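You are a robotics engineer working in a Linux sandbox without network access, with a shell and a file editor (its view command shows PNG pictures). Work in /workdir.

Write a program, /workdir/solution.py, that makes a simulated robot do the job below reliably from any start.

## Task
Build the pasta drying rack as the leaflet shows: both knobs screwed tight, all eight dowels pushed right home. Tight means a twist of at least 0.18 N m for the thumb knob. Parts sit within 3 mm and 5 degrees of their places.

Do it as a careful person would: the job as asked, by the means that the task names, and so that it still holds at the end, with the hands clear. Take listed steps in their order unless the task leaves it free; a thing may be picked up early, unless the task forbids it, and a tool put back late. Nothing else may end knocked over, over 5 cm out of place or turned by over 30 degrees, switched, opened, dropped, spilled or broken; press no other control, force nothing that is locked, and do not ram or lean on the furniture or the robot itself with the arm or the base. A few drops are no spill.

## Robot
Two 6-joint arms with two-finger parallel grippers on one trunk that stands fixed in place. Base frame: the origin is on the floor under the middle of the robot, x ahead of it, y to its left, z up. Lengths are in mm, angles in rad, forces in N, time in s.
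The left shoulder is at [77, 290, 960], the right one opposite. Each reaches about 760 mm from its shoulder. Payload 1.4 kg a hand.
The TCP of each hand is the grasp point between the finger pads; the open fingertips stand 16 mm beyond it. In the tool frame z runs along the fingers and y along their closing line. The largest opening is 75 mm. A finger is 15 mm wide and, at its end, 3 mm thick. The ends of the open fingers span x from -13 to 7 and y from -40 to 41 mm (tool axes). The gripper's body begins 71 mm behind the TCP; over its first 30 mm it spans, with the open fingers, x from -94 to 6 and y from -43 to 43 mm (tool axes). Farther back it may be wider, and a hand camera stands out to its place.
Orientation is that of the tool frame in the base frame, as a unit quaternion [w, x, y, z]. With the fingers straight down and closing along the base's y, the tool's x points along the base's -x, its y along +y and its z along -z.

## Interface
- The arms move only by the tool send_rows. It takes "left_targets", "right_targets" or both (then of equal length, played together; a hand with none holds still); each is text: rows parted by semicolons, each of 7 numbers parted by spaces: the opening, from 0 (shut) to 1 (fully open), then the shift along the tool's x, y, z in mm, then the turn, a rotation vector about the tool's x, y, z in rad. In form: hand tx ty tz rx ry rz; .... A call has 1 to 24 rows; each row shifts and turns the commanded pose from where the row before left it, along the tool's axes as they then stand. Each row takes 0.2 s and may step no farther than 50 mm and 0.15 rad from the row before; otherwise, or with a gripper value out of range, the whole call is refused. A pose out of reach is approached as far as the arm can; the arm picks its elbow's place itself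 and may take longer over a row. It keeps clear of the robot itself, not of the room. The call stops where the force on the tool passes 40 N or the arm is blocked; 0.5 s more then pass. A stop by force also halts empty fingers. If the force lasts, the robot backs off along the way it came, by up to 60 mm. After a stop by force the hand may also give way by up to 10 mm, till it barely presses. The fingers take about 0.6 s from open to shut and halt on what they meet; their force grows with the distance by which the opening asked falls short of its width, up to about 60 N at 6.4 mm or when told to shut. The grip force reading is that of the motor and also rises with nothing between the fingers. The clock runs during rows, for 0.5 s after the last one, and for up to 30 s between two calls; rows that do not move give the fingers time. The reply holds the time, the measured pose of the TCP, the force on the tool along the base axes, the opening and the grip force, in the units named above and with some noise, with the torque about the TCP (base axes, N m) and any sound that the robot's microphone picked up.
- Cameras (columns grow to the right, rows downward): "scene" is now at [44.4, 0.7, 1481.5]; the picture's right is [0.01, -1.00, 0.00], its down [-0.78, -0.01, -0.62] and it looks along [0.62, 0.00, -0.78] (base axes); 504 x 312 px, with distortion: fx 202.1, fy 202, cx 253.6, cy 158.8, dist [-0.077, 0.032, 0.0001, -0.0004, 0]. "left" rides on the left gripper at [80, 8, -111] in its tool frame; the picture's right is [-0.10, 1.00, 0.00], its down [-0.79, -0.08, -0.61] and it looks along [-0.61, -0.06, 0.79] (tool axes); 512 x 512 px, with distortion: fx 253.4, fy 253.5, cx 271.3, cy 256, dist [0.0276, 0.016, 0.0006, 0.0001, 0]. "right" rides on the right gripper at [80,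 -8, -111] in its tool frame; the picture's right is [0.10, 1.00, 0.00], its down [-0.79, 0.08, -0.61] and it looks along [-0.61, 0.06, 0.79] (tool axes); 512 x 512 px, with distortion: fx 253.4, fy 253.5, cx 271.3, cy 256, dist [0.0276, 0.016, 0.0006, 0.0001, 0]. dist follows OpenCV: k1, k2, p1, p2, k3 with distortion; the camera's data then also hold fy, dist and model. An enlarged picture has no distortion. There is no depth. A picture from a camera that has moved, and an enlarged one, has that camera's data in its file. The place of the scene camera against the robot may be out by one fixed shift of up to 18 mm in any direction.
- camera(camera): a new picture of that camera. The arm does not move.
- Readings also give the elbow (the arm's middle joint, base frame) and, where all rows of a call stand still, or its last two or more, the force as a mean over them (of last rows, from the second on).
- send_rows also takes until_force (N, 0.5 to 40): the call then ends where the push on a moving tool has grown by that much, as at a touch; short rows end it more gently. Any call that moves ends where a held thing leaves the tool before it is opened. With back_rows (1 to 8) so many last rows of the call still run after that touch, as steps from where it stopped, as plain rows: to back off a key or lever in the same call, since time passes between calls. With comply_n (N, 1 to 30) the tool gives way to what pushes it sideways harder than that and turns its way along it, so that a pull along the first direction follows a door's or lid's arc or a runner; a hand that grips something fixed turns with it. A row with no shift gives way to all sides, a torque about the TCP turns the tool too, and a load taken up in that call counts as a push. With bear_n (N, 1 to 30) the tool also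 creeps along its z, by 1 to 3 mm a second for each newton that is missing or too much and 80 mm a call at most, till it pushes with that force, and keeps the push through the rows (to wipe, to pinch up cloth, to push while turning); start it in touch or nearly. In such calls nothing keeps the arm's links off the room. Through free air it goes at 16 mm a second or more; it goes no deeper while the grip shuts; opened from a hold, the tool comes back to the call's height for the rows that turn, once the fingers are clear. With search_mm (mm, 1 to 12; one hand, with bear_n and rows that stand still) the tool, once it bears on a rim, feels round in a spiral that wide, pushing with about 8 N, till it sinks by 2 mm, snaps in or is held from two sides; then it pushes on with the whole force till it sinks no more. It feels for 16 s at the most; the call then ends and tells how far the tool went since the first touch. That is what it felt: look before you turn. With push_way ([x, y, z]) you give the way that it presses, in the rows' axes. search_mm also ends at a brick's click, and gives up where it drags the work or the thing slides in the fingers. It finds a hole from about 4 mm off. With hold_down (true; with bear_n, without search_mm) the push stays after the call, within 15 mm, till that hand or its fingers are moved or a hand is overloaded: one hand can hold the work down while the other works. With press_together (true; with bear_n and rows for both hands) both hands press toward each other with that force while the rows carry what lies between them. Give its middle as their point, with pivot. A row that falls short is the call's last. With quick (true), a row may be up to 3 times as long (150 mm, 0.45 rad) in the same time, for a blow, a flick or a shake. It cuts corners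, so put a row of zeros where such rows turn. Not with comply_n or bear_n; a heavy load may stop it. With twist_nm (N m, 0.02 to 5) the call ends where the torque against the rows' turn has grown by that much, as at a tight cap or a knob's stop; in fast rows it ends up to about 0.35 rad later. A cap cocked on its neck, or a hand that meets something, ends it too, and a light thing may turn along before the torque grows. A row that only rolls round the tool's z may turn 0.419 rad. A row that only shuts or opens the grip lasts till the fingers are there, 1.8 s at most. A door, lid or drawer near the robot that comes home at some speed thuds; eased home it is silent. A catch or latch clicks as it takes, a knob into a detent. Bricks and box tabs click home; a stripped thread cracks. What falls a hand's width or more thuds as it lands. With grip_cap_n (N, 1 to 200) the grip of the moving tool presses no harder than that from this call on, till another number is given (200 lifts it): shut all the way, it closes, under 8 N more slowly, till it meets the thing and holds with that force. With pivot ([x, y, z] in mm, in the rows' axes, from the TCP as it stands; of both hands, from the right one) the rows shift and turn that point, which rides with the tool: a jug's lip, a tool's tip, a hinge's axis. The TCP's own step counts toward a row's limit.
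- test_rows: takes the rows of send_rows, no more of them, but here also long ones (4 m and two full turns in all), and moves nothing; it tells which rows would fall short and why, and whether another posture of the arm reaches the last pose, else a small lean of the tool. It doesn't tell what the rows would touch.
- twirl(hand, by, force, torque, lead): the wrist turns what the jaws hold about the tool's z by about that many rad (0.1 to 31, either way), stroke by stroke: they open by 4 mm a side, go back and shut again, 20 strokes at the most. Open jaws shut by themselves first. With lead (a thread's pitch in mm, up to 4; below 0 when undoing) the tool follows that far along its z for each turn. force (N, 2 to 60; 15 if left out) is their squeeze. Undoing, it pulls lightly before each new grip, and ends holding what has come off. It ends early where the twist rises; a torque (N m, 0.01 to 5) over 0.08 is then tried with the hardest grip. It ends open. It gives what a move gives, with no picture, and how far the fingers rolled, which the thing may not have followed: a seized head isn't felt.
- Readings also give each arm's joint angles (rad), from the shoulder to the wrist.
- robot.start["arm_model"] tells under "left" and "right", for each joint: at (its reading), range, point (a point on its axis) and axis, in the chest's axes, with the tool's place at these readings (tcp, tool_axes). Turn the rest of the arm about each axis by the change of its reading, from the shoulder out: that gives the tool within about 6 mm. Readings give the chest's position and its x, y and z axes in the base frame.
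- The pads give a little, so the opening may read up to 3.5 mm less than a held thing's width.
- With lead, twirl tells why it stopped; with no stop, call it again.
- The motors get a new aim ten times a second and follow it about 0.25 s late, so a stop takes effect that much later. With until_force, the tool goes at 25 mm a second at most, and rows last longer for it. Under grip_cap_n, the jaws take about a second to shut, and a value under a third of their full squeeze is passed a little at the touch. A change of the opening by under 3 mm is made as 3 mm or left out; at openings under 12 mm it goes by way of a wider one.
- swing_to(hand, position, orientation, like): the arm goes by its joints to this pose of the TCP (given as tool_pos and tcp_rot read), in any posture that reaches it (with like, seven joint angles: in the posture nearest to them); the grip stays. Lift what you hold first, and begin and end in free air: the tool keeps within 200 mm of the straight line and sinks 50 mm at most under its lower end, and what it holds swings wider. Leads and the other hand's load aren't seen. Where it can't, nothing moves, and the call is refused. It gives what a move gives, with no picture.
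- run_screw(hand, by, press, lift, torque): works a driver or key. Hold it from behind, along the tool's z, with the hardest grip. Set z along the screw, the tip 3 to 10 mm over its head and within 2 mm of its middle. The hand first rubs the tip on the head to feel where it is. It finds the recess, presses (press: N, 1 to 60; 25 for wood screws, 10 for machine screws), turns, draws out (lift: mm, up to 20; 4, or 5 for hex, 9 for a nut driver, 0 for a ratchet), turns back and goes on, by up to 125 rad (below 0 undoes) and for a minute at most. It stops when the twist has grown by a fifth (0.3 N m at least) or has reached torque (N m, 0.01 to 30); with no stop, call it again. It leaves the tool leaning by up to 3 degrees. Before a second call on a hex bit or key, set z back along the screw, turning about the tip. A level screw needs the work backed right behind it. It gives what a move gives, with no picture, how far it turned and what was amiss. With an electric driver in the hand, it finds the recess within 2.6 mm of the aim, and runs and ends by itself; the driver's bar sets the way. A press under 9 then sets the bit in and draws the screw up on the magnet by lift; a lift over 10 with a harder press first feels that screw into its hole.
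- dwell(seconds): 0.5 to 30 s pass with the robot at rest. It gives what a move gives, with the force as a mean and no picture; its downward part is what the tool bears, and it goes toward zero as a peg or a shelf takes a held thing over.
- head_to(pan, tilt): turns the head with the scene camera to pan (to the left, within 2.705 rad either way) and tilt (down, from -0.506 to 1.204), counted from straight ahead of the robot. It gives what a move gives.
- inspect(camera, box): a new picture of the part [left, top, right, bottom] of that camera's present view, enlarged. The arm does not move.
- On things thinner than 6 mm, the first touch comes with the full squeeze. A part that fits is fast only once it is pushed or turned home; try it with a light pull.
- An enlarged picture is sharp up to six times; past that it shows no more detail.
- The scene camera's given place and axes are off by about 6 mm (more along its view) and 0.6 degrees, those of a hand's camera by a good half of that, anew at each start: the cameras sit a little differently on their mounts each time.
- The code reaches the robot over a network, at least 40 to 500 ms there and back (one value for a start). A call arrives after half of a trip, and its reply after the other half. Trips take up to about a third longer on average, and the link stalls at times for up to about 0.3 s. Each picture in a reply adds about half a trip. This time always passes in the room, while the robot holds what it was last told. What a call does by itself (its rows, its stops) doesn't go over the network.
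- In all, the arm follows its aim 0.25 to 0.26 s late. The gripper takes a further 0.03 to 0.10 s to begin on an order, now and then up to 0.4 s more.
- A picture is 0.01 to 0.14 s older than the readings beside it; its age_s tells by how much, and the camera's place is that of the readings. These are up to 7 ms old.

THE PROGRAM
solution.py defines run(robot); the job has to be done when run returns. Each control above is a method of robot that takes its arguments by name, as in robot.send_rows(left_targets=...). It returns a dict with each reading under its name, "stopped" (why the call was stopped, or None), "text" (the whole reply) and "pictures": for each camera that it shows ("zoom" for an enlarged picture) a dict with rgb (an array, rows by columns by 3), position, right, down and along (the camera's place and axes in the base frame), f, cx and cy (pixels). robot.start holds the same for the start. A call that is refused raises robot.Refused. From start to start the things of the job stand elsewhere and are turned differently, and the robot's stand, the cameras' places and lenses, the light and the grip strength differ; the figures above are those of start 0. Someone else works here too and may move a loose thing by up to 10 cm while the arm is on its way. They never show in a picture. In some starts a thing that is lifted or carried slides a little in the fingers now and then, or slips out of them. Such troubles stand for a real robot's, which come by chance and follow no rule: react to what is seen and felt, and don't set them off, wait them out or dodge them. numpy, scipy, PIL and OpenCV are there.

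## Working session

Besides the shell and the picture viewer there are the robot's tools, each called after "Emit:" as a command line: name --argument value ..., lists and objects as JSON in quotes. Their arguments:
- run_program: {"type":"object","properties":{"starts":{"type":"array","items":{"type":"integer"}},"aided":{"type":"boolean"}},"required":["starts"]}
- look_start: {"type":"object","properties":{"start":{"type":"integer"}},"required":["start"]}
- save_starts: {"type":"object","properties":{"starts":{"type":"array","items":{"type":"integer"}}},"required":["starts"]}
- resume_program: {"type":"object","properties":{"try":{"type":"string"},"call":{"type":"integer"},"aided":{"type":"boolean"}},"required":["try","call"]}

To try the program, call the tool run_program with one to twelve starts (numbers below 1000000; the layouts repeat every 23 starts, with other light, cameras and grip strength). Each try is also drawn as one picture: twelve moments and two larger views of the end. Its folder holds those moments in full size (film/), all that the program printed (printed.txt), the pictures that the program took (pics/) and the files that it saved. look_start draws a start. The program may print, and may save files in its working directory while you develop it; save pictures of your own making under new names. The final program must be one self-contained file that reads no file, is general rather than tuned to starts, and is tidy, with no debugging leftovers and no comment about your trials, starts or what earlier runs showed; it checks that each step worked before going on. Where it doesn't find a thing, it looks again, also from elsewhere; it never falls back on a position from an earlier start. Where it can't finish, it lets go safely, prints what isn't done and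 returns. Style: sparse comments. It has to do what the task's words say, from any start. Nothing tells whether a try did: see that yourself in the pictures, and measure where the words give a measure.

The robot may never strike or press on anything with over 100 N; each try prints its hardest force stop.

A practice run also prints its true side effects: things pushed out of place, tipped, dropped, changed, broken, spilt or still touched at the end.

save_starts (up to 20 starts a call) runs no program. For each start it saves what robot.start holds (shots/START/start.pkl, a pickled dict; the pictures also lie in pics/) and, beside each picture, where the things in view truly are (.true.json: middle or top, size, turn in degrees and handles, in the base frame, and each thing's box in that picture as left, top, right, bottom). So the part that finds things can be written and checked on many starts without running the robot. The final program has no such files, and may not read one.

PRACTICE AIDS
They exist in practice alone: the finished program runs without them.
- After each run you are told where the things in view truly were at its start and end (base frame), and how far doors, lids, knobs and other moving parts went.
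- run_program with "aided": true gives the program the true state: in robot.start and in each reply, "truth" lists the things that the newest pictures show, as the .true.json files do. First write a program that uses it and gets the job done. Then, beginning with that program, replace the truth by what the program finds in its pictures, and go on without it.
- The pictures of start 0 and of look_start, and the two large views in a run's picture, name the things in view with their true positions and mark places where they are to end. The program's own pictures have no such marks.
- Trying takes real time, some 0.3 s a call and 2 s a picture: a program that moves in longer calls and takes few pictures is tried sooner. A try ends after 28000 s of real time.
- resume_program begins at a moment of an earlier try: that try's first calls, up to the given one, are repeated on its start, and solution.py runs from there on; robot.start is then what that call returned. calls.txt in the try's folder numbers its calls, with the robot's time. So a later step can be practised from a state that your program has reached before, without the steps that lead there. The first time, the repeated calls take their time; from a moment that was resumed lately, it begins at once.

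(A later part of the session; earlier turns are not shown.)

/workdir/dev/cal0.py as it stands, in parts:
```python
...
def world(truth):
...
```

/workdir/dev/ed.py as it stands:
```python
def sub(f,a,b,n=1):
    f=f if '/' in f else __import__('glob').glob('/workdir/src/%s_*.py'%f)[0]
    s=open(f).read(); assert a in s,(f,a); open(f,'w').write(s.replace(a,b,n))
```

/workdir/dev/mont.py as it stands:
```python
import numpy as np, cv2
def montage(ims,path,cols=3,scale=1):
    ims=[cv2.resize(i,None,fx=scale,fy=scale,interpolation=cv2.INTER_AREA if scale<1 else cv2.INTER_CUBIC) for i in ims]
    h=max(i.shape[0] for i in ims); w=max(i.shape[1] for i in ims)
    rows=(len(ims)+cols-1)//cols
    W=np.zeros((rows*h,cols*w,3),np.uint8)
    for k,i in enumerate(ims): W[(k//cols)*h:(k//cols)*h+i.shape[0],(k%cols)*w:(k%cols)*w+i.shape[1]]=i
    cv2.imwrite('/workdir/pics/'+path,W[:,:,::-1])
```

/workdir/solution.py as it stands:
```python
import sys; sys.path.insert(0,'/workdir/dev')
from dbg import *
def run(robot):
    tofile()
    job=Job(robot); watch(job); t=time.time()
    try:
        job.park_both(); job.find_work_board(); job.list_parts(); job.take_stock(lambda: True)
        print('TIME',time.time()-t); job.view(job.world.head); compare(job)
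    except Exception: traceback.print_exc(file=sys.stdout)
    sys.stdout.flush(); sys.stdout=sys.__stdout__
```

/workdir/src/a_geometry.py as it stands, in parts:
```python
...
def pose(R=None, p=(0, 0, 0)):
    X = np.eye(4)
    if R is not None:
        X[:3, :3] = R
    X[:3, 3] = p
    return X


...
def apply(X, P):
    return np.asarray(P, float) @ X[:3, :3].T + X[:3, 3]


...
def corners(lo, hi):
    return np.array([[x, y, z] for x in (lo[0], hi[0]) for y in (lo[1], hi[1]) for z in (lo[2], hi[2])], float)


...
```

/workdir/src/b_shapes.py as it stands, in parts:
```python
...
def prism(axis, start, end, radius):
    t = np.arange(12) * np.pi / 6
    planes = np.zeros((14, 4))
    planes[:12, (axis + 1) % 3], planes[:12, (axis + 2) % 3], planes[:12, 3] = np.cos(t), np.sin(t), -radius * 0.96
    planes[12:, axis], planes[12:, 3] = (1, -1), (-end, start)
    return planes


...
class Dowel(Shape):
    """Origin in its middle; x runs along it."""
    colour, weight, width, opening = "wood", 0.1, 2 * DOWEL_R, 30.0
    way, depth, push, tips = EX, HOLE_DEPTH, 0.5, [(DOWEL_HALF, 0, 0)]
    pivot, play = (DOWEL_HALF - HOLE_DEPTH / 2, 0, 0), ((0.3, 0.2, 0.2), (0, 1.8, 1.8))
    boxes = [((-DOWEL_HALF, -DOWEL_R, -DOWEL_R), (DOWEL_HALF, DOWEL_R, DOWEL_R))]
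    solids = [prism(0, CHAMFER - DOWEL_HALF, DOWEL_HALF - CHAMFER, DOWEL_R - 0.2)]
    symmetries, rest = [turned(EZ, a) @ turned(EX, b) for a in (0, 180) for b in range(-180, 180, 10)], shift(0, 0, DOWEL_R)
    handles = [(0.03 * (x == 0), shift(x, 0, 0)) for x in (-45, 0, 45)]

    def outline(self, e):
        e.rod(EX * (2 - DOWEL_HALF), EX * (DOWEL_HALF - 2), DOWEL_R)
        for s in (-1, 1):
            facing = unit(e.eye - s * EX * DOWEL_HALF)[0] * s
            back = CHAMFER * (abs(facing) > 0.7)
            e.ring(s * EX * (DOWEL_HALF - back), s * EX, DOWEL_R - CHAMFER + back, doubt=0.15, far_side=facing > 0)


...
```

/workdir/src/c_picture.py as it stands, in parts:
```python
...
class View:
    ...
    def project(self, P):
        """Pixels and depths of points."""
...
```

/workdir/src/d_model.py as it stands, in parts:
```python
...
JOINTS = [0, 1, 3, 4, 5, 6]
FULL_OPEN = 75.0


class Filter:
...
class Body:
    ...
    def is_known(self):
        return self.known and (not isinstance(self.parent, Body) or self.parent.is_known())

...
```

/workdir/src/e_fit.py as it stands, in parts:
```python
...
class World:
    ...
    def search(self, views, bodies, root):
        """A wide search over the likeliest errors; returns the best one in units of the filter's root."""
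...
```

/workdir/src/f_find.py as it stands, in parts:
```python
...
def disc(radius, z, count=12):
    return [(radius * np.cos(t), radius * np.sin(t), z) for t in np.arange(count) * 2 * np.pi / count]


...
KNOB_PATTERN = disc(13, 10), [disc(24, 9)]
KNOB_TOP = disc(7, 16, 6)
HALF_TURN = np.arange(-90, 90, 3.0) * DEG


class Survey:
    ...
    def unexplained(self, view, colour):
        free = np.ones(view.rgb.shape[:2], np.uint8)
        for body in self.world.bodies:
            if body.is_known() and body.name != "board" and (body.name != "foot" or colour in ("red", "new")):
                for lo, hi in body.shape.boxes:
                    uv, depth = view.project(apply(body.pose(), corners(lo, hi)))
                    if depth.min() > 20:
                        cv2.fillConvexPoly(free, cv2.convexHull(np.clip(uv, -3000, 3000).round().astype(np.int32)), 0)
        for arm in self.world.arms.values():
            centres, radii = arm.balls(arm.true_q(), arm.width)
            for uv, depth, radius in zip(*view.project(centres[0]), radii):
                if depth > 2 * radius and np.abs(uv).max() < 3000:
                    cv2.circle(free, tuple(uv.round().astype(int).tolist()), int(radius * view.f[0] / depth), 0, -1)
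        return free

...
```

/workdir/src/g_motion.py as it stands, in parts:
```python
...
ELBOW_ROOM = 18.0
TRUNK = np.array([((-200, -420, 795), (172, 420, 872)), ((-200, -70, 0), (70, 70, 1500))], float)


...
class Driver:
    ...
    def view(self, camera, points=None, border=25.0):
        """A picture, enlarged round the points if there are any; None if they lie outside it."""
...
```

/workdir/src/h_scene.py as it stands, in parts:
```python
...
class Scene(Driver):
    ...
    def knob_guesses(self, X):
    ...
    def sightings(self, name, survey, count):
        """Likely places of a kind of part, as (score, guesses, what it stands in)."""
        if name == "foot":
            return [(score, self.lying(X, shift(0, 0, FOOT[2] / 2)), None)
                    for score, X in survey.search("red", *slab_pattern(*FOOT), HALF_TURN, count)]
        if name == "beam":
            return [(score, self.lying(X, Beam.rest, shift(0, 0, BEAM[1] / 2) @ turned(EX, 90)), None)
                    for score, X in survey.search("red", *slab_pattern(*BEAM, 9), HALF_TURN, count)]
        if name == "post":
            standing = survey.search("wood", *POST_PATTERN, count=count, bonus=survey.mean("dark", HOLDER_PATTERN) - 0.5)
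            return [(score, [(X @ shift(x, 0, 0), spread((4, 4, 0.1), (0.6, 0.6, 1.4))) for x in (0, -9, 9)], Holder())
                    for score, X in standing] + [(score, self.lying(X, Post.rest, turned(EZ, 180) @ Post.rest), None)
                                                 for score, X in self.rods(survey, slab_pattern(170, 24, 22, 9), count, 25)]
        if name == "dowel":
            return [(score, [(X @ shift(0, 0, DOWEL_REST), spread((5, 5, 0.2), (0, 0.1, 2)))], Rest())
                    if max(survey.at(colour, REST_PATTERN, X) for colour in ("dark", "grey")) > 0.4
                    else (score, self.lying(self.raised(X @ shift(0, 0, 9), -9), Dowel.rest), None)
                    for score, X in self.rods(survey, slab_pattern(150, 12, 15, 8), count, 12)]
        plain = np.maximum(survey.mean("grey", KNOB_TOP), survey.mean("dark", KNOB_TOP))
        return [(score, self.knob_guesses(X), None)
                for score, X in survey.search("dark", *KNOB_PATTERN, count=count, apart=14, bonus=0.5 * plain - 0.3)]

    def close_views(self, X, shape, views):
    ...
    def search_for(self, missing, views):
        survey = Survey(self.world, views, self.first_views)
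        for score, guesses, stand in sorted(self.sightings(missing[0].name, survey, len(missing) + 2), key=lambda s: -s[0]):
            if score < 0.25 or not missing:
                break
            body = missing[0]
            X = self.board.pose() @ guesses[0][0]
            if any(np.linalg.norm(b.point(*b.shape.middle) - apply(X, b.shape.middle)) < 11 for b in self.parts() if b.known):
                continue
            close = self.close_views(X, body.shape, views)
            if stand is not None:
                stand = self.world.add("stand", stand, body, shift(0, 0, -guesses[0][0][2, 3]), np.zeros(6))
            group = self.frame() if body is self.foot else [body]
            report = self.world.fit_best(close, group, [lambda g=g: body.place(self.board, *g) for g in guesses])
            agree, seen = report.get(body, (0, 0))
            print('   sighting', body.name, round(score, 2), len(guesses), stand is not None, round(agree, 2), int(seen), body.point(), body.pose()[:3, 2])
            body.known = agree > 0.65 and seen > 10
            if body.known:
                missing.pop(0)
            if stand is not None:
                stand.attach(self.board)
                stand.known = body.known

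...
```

```bash
cd /workdir/dev; ls; cat dbg.py; cat build.py ed.py
```

```text
__pycache__
build.py
cal0.py
cal1.py
cal2.py
cal3.py
cal_006_start1.pkl
dbg.py
driver.txt
ed.py
exp.py
fingers.py
fr1.py
fr2.py
kin.py
lat.py
lat2.py
mock.py
mont.py
plot.py
reach.py
rect.py
show.py
vis0.py
VERBOSE=False
import re,sys,pickle,time,os,glob,traceback; sys.path.insert(0,'/workdir/src')
import importlib
last=sorted(glob.glob('/workdir/src/[a-z]_*.py'))[-1]
globals().update({k:v for k,v in vars(importlib.import_module(os.path.basename(last)[:-3])).items() if not k.startswith('__')})
from mont import montage
np.set_printoptions(precision=2,suppress=True,linewidth=200)
def overlay(w,view,bodies=None):
    bodies=[b for b in bodies or w.bodies if b.known and b.shape.colour]
    im=view.rgb.astype(np.uint8).copy()
    s=w.matches(view,bodies,3)
    for u,o,st,sg in zip(s['uv'],s['offset'],s['strength'],s['sigma']):
        ok=st>.2 and abs(o)<0.8+1.3*sg
        cv2.circle(im,tuple((u*16).astype(int).tolist()),14,(0,255,0) if ok else (255,0,255),-1,cv2.LINE_AA,4)
    return im
CENTRE={'post':(0,0,112),'knob':(0,0,8.5),'board':(0,0,2)}
def compare(job,names=None):
    out=[]
    for b in job.world.bodies:
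        if not b.shape.colour or not b.known or (names and b.name not in names): continue
        c=b.point(*CENTRE.get(b.name,(0,0,0)))
        ts=[t for t in job.truth.values() if t['name'].endswith(b.name)]
        if ts:
            t=min(ts,key=lambda t:np.linalg.norm(c-t['centre']))
            out.append('%s %s'%(b.name,np.round(c-t['centre'],1)))
    print('  est-true:',' '.join(out))
def watch(job,pics=True,fits=True):
    """Logs fits, calls and overlays of a job."""
    job.truth={}; job.count=0; job.nfit=0; t0=time.time()
    os.makedirs('ov',exist_ok=True)
    fit=job.world.fit; call=job.call
    def call2(name,**k):
        r=call(name,**k); job.count+=1
        if r.get('truth') is not None and 'pictures' in r and r['pictures']:
            if job.truth_clock!=job.reply['clock']: job.truth={}
            job.truth_clock=job.reply['clock']
            for t in r['truth']: job.truth[t['name'],tuple(t['centre'])]=t
        if any(w in r.get('text','') for w in ('thud','click','crack','sound')): print('  [%d] HEARD'%job.count,[l for l in r['text'].split('\n') if any(w in l for w in ('thud','click','crack','sound'))])
        if r.get('stopped'): print('  [%d] STOPPED'%job.count,r['stopped'])
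        if name in ('send_rows','swing_to'):
            odd=[l for l in r['text'].split('\n') if l.strip() and not l.startswith(('left_','right_','chest','head','clock','truth'))]
            a=job.world.arms[k.get('hand') or ('left' if 'left_targets' in k else 'right')]
            d,w=gap(a.read_pose,a.aim)
            if VERBOSE or any(re.search('short|reach|limit|clear|block|stop',l) for l in odd) or np.linalg.norm(d)>16: print('  [%d] TEXT'%job.count,a.side,'lag',d.round(1),(w/DEG).round(1),'q',a.q.round(2),odd)
        return r
    def fit2(views,bodies=None,*a):
        t=time.time(); rep=fit(views,bodies,*a); job.nfit+=1
        if fits: print('  fit%d [%d] %s t=%.0f (%.1fs) s=%.1f'%(job.nfit,job.count,'+'.join(v.camera.name[0]+'%.0f'%(v.f[0]/250) for v in views),job.reply['clock'],time.time()-t,job.world.surprise),' '.join('%s:%.2f/%d'%(b.name[:2],a,n) for b,(a,n) in rep.items() if n>2))
        if pics:
            for i,v in enumerate(views): cv2.imwrite('ov/%03d_%d.jpg'%(job.nfit,i),overlay(job.world,v,bodies)[:,:,::-1],[1,92])
        return rep
    job.truth_clock=-1; job.call=call2; job.world.fit=fit2; job.world.surprise=0
def arms(job):
    for a in (job.left,job.right):
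        sd=np.sqrt(np.diag(job.world.filter.P))
        print('  ',a.side,a.value[:3],a.value[3:14]/DEG,'sd',sd[a.index][:3],sd[a.index][3:14]/DEG,'cam',a.camera.value[:3,3],sd[a.camera.index][:3],a.camera.cast)
def save(job,name):
    """Checkpoint for resume_program."""
    d={k:v for k,v in job.__dict__.items() if k not in ('robot','call')}
    fit=job.world.__dict__.pop('fit')
    os.makedirs('/workdir/ck',exist_ok=True)
    pickle.dump(d,open('/workdir/ck/%s.pkl'%name,'wb'))
    job.world.fit=fit
    print('CHECKPOINT',name,'call',job.count,'t',job.reply['clock'])
def load(cls,robot,name,**k):
    job=cls.__new__(cls); job.__dict__.update(pickle.load(open('/workdir/ck/%s.pkl'%name,'rb'))); job.robot=robot
    c,n=job.count,job.nfit
    print('LOADED',name,'call',c,'t',job.reply['clock'],'robot t',robot.start.get('clock'))
    watch(job,**k); job.count,job.nfit=c,n
    return job
def st(job,a,tag=''):
    r=job.reply
    print('  [%d] %s pos'%(job.count,tag),a.pose()[:3,3],'lag',gap(a.read_pose,a.aim)[0],gap(a.read_pose,a.aim)[1]/DEG,'F',job.force(a),'M',r[a.side+'_moment'],'w',a.width,r[a.side+'_finger_force'])
def say(job):
    print('   >>',' | '.join(l for l in job.reply['text'].split('\n') if not l.startswith(('left_','right_','chest','head'))))
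def tofile():
    sys.stdout=open('log.txt','w',buffering=1)
def steps(job):
    """Logs each step with a checkpoint before it."""
    def wrap_step(name):
        method=getattr(type(job),name)
        def step(*a):
            own={k:job.__dict__.pop(k) for k in STEPS}
            d={k:v for k,v in job.__dict__.items() if k not in ('robot','call','feed','cpu')}
            fit=job.world.__dict__.pop('fit'); pickle.dump(d,open('ck%d.pkl'%job.count,'wb')); job.world.fit=fit
            job.__dict__.update(own)
            print('STEP',name,[x for x in a if not isinstance(x,Body)],'call',job.count,'t %.0f'%job.reply['clock'],'real %.0f'%(time.time()-T0))
            try: return method(job,*a)
            except Trouble:
                print('   at',' < '.join('%s:%d'%(f.name,f.lineno) for f in traceback.extract_tb(sys.exc_info()[2])[::-1][:5]),'call',job.count); raise
        return step
    T0=time.time()
    for name in STEPS: setattr(job,name,wrap_step(name))
STEPS=('set_post','set_beam','set_knob','set_dowel','recover','confirm','look_over')
def resume(robot,run,call,**k):
    job=Job.__new__(Job); job.__dict__.update(pickle.load(open(glob.glob('/workdir/runs/%s*/ck%d.pkl'%(run,call))[0],'rb'))); job.robot=robot; job.feed=None
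    if 'board' in job.__dict__: job.world.board=job.__dict__.pop('board')
    for b in job.world.bodies:
        if b.shape is not None: b.shape=type(b.shape)()
    c,n=job.count,job.nfit
    print('LOADED call',c,'t',job.reply['clock'],'robot t',robot.start.get('clock'))
    watch(job,**k); job.count,job.nfit=c,n; steps(job)
    return job
def whole(robot,job=None,**k):
    tofile(); trace()
    try:
        if job is None:
            job=Job(robot); watch(job,**k); steps(job); job.prepare(); compare(job); arms(job)
        else: job=job()
        job.build(); print('FINISHED call',job.count,'t',job.reply['clock']); verdict(job)
    except Exception: traceback.print_exc(file=sys.stdout)
    sys.stdout.flush(); sys.stdout=sys.__stdout__
    print(''.join(l for l in open('log.txt') if l.startswith(('TROUBLE','FINISHED','Traceback')) or 'STOPPED' in l or 'Error' in l))
def fs(f,tag=''):
    a=f.arm; j=f.job
    print('  [%d] %s out %.1f dist %.1f aside'%(j.count,tag,f.out,f.distance()),f.aside().round(1),'ang',(f.miss()[1]/DEG).round(1),'trim',f.trim[:3].round(1),(f.trim[3:]/DEG).round(1),'F',j.force(a),'w %.1f'%a.width)
def trace():
    lk=Feed.look
    def look(self,*a,**k):
        try: lk(self,*a,**k)
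        finally:
            print('   look dist %.1f aside'%self.distance(),self.aside().round(1),'doubt %.2f'%self.doubt(),'in hand',self.body.value[:3,3].round(1),(rotvec(self.body.value[:3,:3])/DEG).round(1))
    Feed.look=look
    mv=Feed.move
    def move(self,out,force=0.0,*a,**k):
        r=mv(self,out,force,*a,**k); fs(self,'F%g'%force); return r
    Feed.move=move
def truth(job,names):
    job.view(job.world.head); compare(job,names)
    print('  true:',[(t['name'][-5:],t['centre'],t['yaw'],t['tilt']) for t in job.truth.values() if t['name'].split()[-1] in names])

def verdict(job):
    job.view(job.world.head); T=list(job.truth.values()); g=lambda n:[t for t in T if t['name'].endswith(n)]
    if not g('beam'): return
    c=np.array(g('beam')[0]['centre']); R=job.beam.pose()[:3,:3]
    print('FINISHED truth beam',c,'foot',[t['centre'] for t in g('foot')],'knobs z',[t['centre'][2] for t in g('knob')],'dowels',sorted([tuple((R.T@(np.array(t['centre'])-c)).round(1).tolist()) for t in g('dowel')],key=lambda p:(p[1]<0,-p[0])))
import glob,re,sys,ast
DOC='''"""Builds the pasta drying rack: two posts, the beam, two knobs, then four dowels from each side."""\n'''
out=[]
for f in sorted(glob.glob('/workdir/src/[a-z]_*.py')):
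    s=open(f).read()
    s=re.sub(r'^from [a-z]_\w+ import \*\n','',s,flags=re.M)
    s=re.sub(r"^ *print\('(   |TROUBLE).*\n",'',s,flags=re.M)
    out.append(s.strip('\n'))
s=DOC+'\n\n\n'.join(out)+'\n'
ast.parse(s)
open(sys.argv[1] if len(sys.argv)>1 else '/workdir/solution.py','w').write(s)
print(len(s.split('\n')),'lines;',[l.strip() for l in s.split('\n') if 'print(' in l])
def sub(f,a,b,n=1):
    f=f if '/' in f else __import__('glob').glob('/workdir/src/%s_*.py'%f)[0]
    s=open(f).read(); assert a in s,(f,a); open(f,'w').write(s.replace(a,b,n))
```

```bash
cd /workdir; cat solution.py; ls runs | tail -14; grep -h "sighting knob" runs/049_start3/log.txt; grep -h "sighting\|est-true" runs/049_start19/log.txt | cut -c1-260
```

```text
import sys; sys.path.insert(0,'/workdir/dev')
from dbg import *
def run(robot):
    tofile()
    job=Job(robot); watch(job); t=time.time()
    try:
        job.park_both(); job.find_work_board(); job.list_parts(); job.take_stock(lambda: True)
        print('TIME',time.time()-t); job.view(job.world.head); compare(job)
    except Exception: traceback.print_exc(file=sys.stdout)
    sys.stdout.flush(); sys.stdout=sys.__stdout__
046_start22
047_start16
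049_start0
049_start10
049_start14
049_start15
049_start16
049_start19
049_start21
049_start26
049_start3
049_start32
049_start5
049_start9
   sighting knob 1.14 10 False 0.97 51 [ 465.24 -117.1   746.69] [-0. -0.  1.]
   sighting knob 0.94 10 False 0.0 0 [ 182.72 -505.89  734.69] [-0.  0.  1.]
   sighting knob 0.81 10 False 0.0 0 [185.92 486.34 734.68] [-0.  0.  1.]
   sighting knob 0.67 10 False 0.7 16 [183.85 432.49 749.86] [ 1.    0.09 -0.  ]
   sighting foot 0.85 2 False 0.99 162 [462.04 -52.51 755.12] [-0.  0.  1.]
   sighting beam 0.89 4 False 0.92 173 [497.95  97.1  759.89] [-0. -0.  1.]
   sighting post 1.29 3 True 0.99 102 [ 631.82 -265.84  744.98] [0. 0. 1.]
   sighting post 1.18 3 True 0.99 104 [ 634.48 -185.67  745.05] [0. 0. 1.]
   sighting dowel 0.98 1 True 0.98 36 [515.02 249.82 758.8 ] [-0.  0.  1.]
   sighting dowel 0.97 1 True 1.0 37 [435.   253.09 758.55] [-0.  0.  1.]
   sighting dowel 0.92 1 True 0.85 37 [462.55 252.72 758.62] [-0.  0.  1.]
   sighting dowel 0.91 1 True 0.96 35 [554.95 249.06 758.49] [-0.  0.  1.]
   sighting dowel 0.85 1 True 0.79 35 [ 520.37 -349.37  758.58] [-0.  0.  1.]
   sighting dowel 0.84 1 True 0.85 37 [ 400.85 -343.82  758.65] [-0.  0.  1.]
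   sighting dowel 0.84 1 True 0.8 36 [ 480.35 -347.79  758.73] [-0.  0.  1.]
   sighting dowel 0.78 1 True 0.8 37 [ 440.15 -349.16  758.82] [-0. -0.  1.]
   sighting knob 1.07 10 False 0.96 39 [ 543.2  -199.6   744.84] [-0.  0.  1.]
   sighting knob 0.74 14 False 0.92 43 [ 373.44 -202.37  744.85] [-0. -0.  1.]
  est-true: foot [  3.9 -12.   -7.2] beam [  3.4 -11.8  -7.1] post [  5.9 -11.9  -7.2] post [  5.6 -11.9  -7.2] dowel [  3.5 -11.5  -7.2] dowel [  3.5 -11.6  -7.2] dowel [ -8.9 -11.   -7.2] dowel [  3.5 -12.   -7.2] dowel [ -7.  -10.4  -7.2] dowel [-6.4 -9.9 -
```

```bash
cd /workdir; grep -n "sighting\|  fit" runs/049_start19/log.txt | cut -c1-150 | sed -n 18,50p; grep est-true runs/049_start19/log.txt; cat dev/show.py
```

```text
18:  fit14 [25] s5 t=10 (0.1s) s=0.8 do:0.98/36
19:   sighting dowel 0.98 1 True 0.98 36 [515.02 249.82 758.8 ] [-0.  0.  1.]
20:  fit15 [26] s5 t=10 (0.1s) s=1.6 do:1.00/37
21:   sighting dowel 0.97 1 True 1.0 37 [435.   253.09 758.55] [-0.  0.  1.]
22:  fit16 [27] s5 t=10 (0.1s) s=1.7 do:0.85/37
23:   sighting dowel 0.92 1 True 0.85 37 [462.55 252.72 758.62] [-0.  0.  1.]
24:  fit17 [28] s5 t=10 (0.1s) s=1.6 do:0.96/35
25:   sighting dowel 0.91 1 True 0.96 35 [554.95 249.06 758.49] [-0.  0.  1.]
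26:  fit18 [29] s5 t=10 (0.0s) s=1.7 do:0.79/35
27:   sighting dowel 0.85 1 True 0.79 35 [ 520.37 -349.37  758.58] [-0.  0.  1.]
28:  fit19 [30] s5 t=10 (0.1s) s=1.6 do:0.85/37
29:   sighting dowel 0.84 1 True 0.85 37 [ 400.85 -343.82  758.65] [-0.  0.  1.]
30:  fit20 [31] s5 t=10 (0.1s) s=1.7 do:0.80/36
31:   sighting dowel 0.84 1 True 0.8 36 [ 480.35 -347.79  758.73] [-0.  0.  1.]
32:  fit21 [32] s5 t=10 (0.2s) s=1.8 do:0.80/37
33:   sighting dowel 0.78 1 True 0.8 37 [ 440.15 -349.16  758.82] [-0. -0.  1.]
34:  fit22 [33] s5 t=10 (0.2s) s=0.3 kn:0.96/39
35:  fit23 [33] s5 t=10 (0.1s) s=1.0 kn:0.74/43
36:  fit24 [33] s5 t=10 (0.1s) s=1.5 kn:0.71/40
37:  fit25 [33] s5 t=10 (0.1s) s=0.7 kn:0.45/35
38:  fit26 [33] s5 t=10 (0.1s) s=1.4 kn:0.57/27
39:  fit27 [33] s5 t=10 (0.2s) s=1.0 kn:0.38/30
40:  fit28 [33] s5 t=10 (0.2s) s=1.9 kn:0.72/34
41:  fit29 [33] s5 t=10 (0.2s) s=0.7 kn:0.48/27
42:  fit30 [33] s5 t=10 (0.2s) s=1.3 kn:0.43/34
43:  fit31 [33] s5 t=10 (0.1s) s=1.5 kn:0.67/39
44:   sighting knob 1.07 10 False 0.96 39 [ 543.2  -199.6   744.84] [-0.  0.  1.]
45:  fit32 [34] s5 t=10 (0.2s) s=0.6 kn:0.92/43
46:  fit33 [34] s5 t=10 (0.2s) s=0.6 kn:0.88/39
47:  fit34 [34] s5 t=10 (0.1s) s=1.0 kn:0.68/42
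48:  fit35 [34] s5 t=10 (0.1s) s=1.0 kn:0.61/40
49:  fit36 [34] s5 t=10 (0.2s) s=1.3 kn:0.73/39
50:  fit37 [34] s5 t=10 (0.2s) s=1.8 kn:0.53/41
  est-true: foot [  3.9 -12.   -7.2] beam [  3.4 -11.8  -7.1] post [  5.9 -11.9  -7.2] post [  5.6 -11.9  -7.2] dowel [  3.5 -11.5  -7.2] dowel [  3.5 -11.6  -7.2] dowel [ -8.9 -11.   -7.2] dowel [  3.5 -12.   -7.2] dowel [ -7.  -10.4  -7.2] dowel [-6.4 -9.9 -7.2] dowel [ -6.8 -10.8  -7.2] dowel [ -7.  -13.1  -7.2] knob [  5.1 -12.6  -6.7] knob [  4.4 -12.4  -6.7]
import sys,glob,cv2
from mont import montage
run=sorted(glob.glob("/workdir/runs/%s*"%sys.argv[1]))[0]
fs=[]
for a in sys.argv[2:]:
    if a.startswith('p'): fs+=sorted(glob.glob(run+'/pics/%03d_*.png'%int(a[1:])))
    elif '_' in a: n,i=a.split('_'); fs+=glob.glob(run+'/ov/%03d_%s.jpg'%(int(n),i))
    else: fs+=sorted(glob.glob(run+'/ov/%03d_*.jpg'%int(a)))
print([f.split('/')[-1] for f in fs])
montage([cv2.imread(f)[:,:,::-1] for f in fs],'m.png',3 if len(fs)!=4 else 2)
```

```bash
cd /workdir/dev; python3 show.py 049_start19 16 18 19 14
```

```text
['016_0.jpg', '018_0.jpg', '019_0.jpg', '014_0.jpg']
```

View /workdir/pics/m.png

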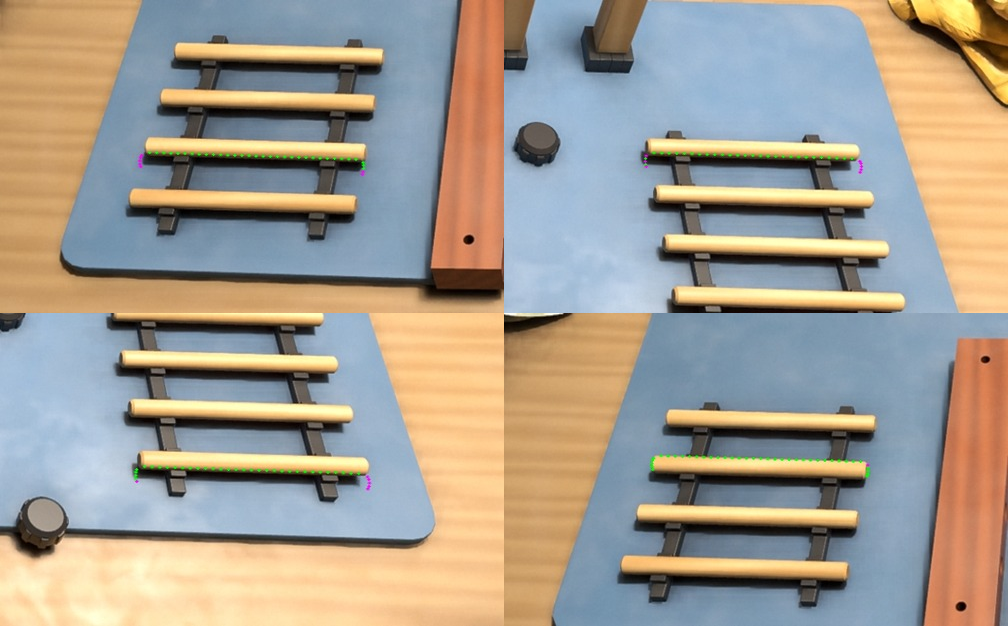

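```bash
cd /workdir; cp -r src bak/src_049; cat > /tmp/e.py <<'EOF'
from ed import sub
sub('b','prism(0, CHAMFER - DOWEL_HALF, DOWEL_HALF - CHAMFER, DOWEL_R - 0.2)','prism(0, CHAMFER - DOWEL_HALF, DOWEL_HALF - CHAMFER, DOWEL_R - 0.7)')
sub('g','''TRUNK = np.array([((-200, -420, 795), (172, 420, 872)), ((-200, -70, 0), (70, 70, 1500))], float)
''','')
sub('d','''FULL_OPEN = 75.0
''','''FULL_OPEN = 75.0
TRUNK = np.array([((-200, -420, 795), (172, 420, 872)), ((-200, -70, 0), (70, 70, 1500))], float)
''')
sub('f','''        for body in self.world.bodies:
            if body.is_known() and body.name != "board" and (body.name != "foot" or colour in ("red", "new")):
                for lo, hi in body.shape.boxes:
                    uv, depth = view.project(apply(body.pose(), corners(lo, hi)))
                    if depth.min() > 20:
                        cv2.fillConvexPoly(free, cv2.convexHull(np.clip(uv, -3000, 3000).round().astype(np.int32)), 0)
''','''        boxes = [apply(body.pose(), corners(*box)) for body in self.world.bodies for box in body.shape.boxes
                 if body.is_known() and body.name != "board" and (body.name != "foot" or colour in ("red", "new"))]
        for box in boxes + [corners(*TRUNK[0])]:
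            uv, depth = view.project(box)
            if depth.min() > 20:
                cv2.fillConvexPoly(free, cv2.convexHull(np.clip(uv, -9000, 9000).round().astype(np.int32)), 0)
''')
sub('f','''KNOB_TOP = disc(7, 16, 6)
''','''KNOB_TOP = disc(7, 16, 6)
UNDERSIDE_PATTERN = disc(7, 10, 6) + disc(11, 10), [disc(24, 9)]
''')
sub('h','''        return [(score, self.knob_guesses(X), None)
                for score, X in survey.search("dark", *KNOB_PATTERN, count=count, apart=14, bonus=0.5 * plain - 0.3)]
''','''        found = survey.search("dark", *KNOB_PATTERN, count=count, apart=14, bonus=0.5 * plain - 0.3)
        found += survey.search("grey", *UNDERSIDE_PATTERN, count=count, apart=14, bonus=-0.2)
        return [(score, self.knob_guesses(X), None) for score, X in found]
''')
sub('h','len(missing) + 2)','len(missing) + 3)')
sub('h','body.known = agree > 0.65 and seen > 10','body.known = agree > 0.72 and seen > 24')
EOF
cd dev; python3 - < /tmp/e.py && echo ok
```

```text
ok
```

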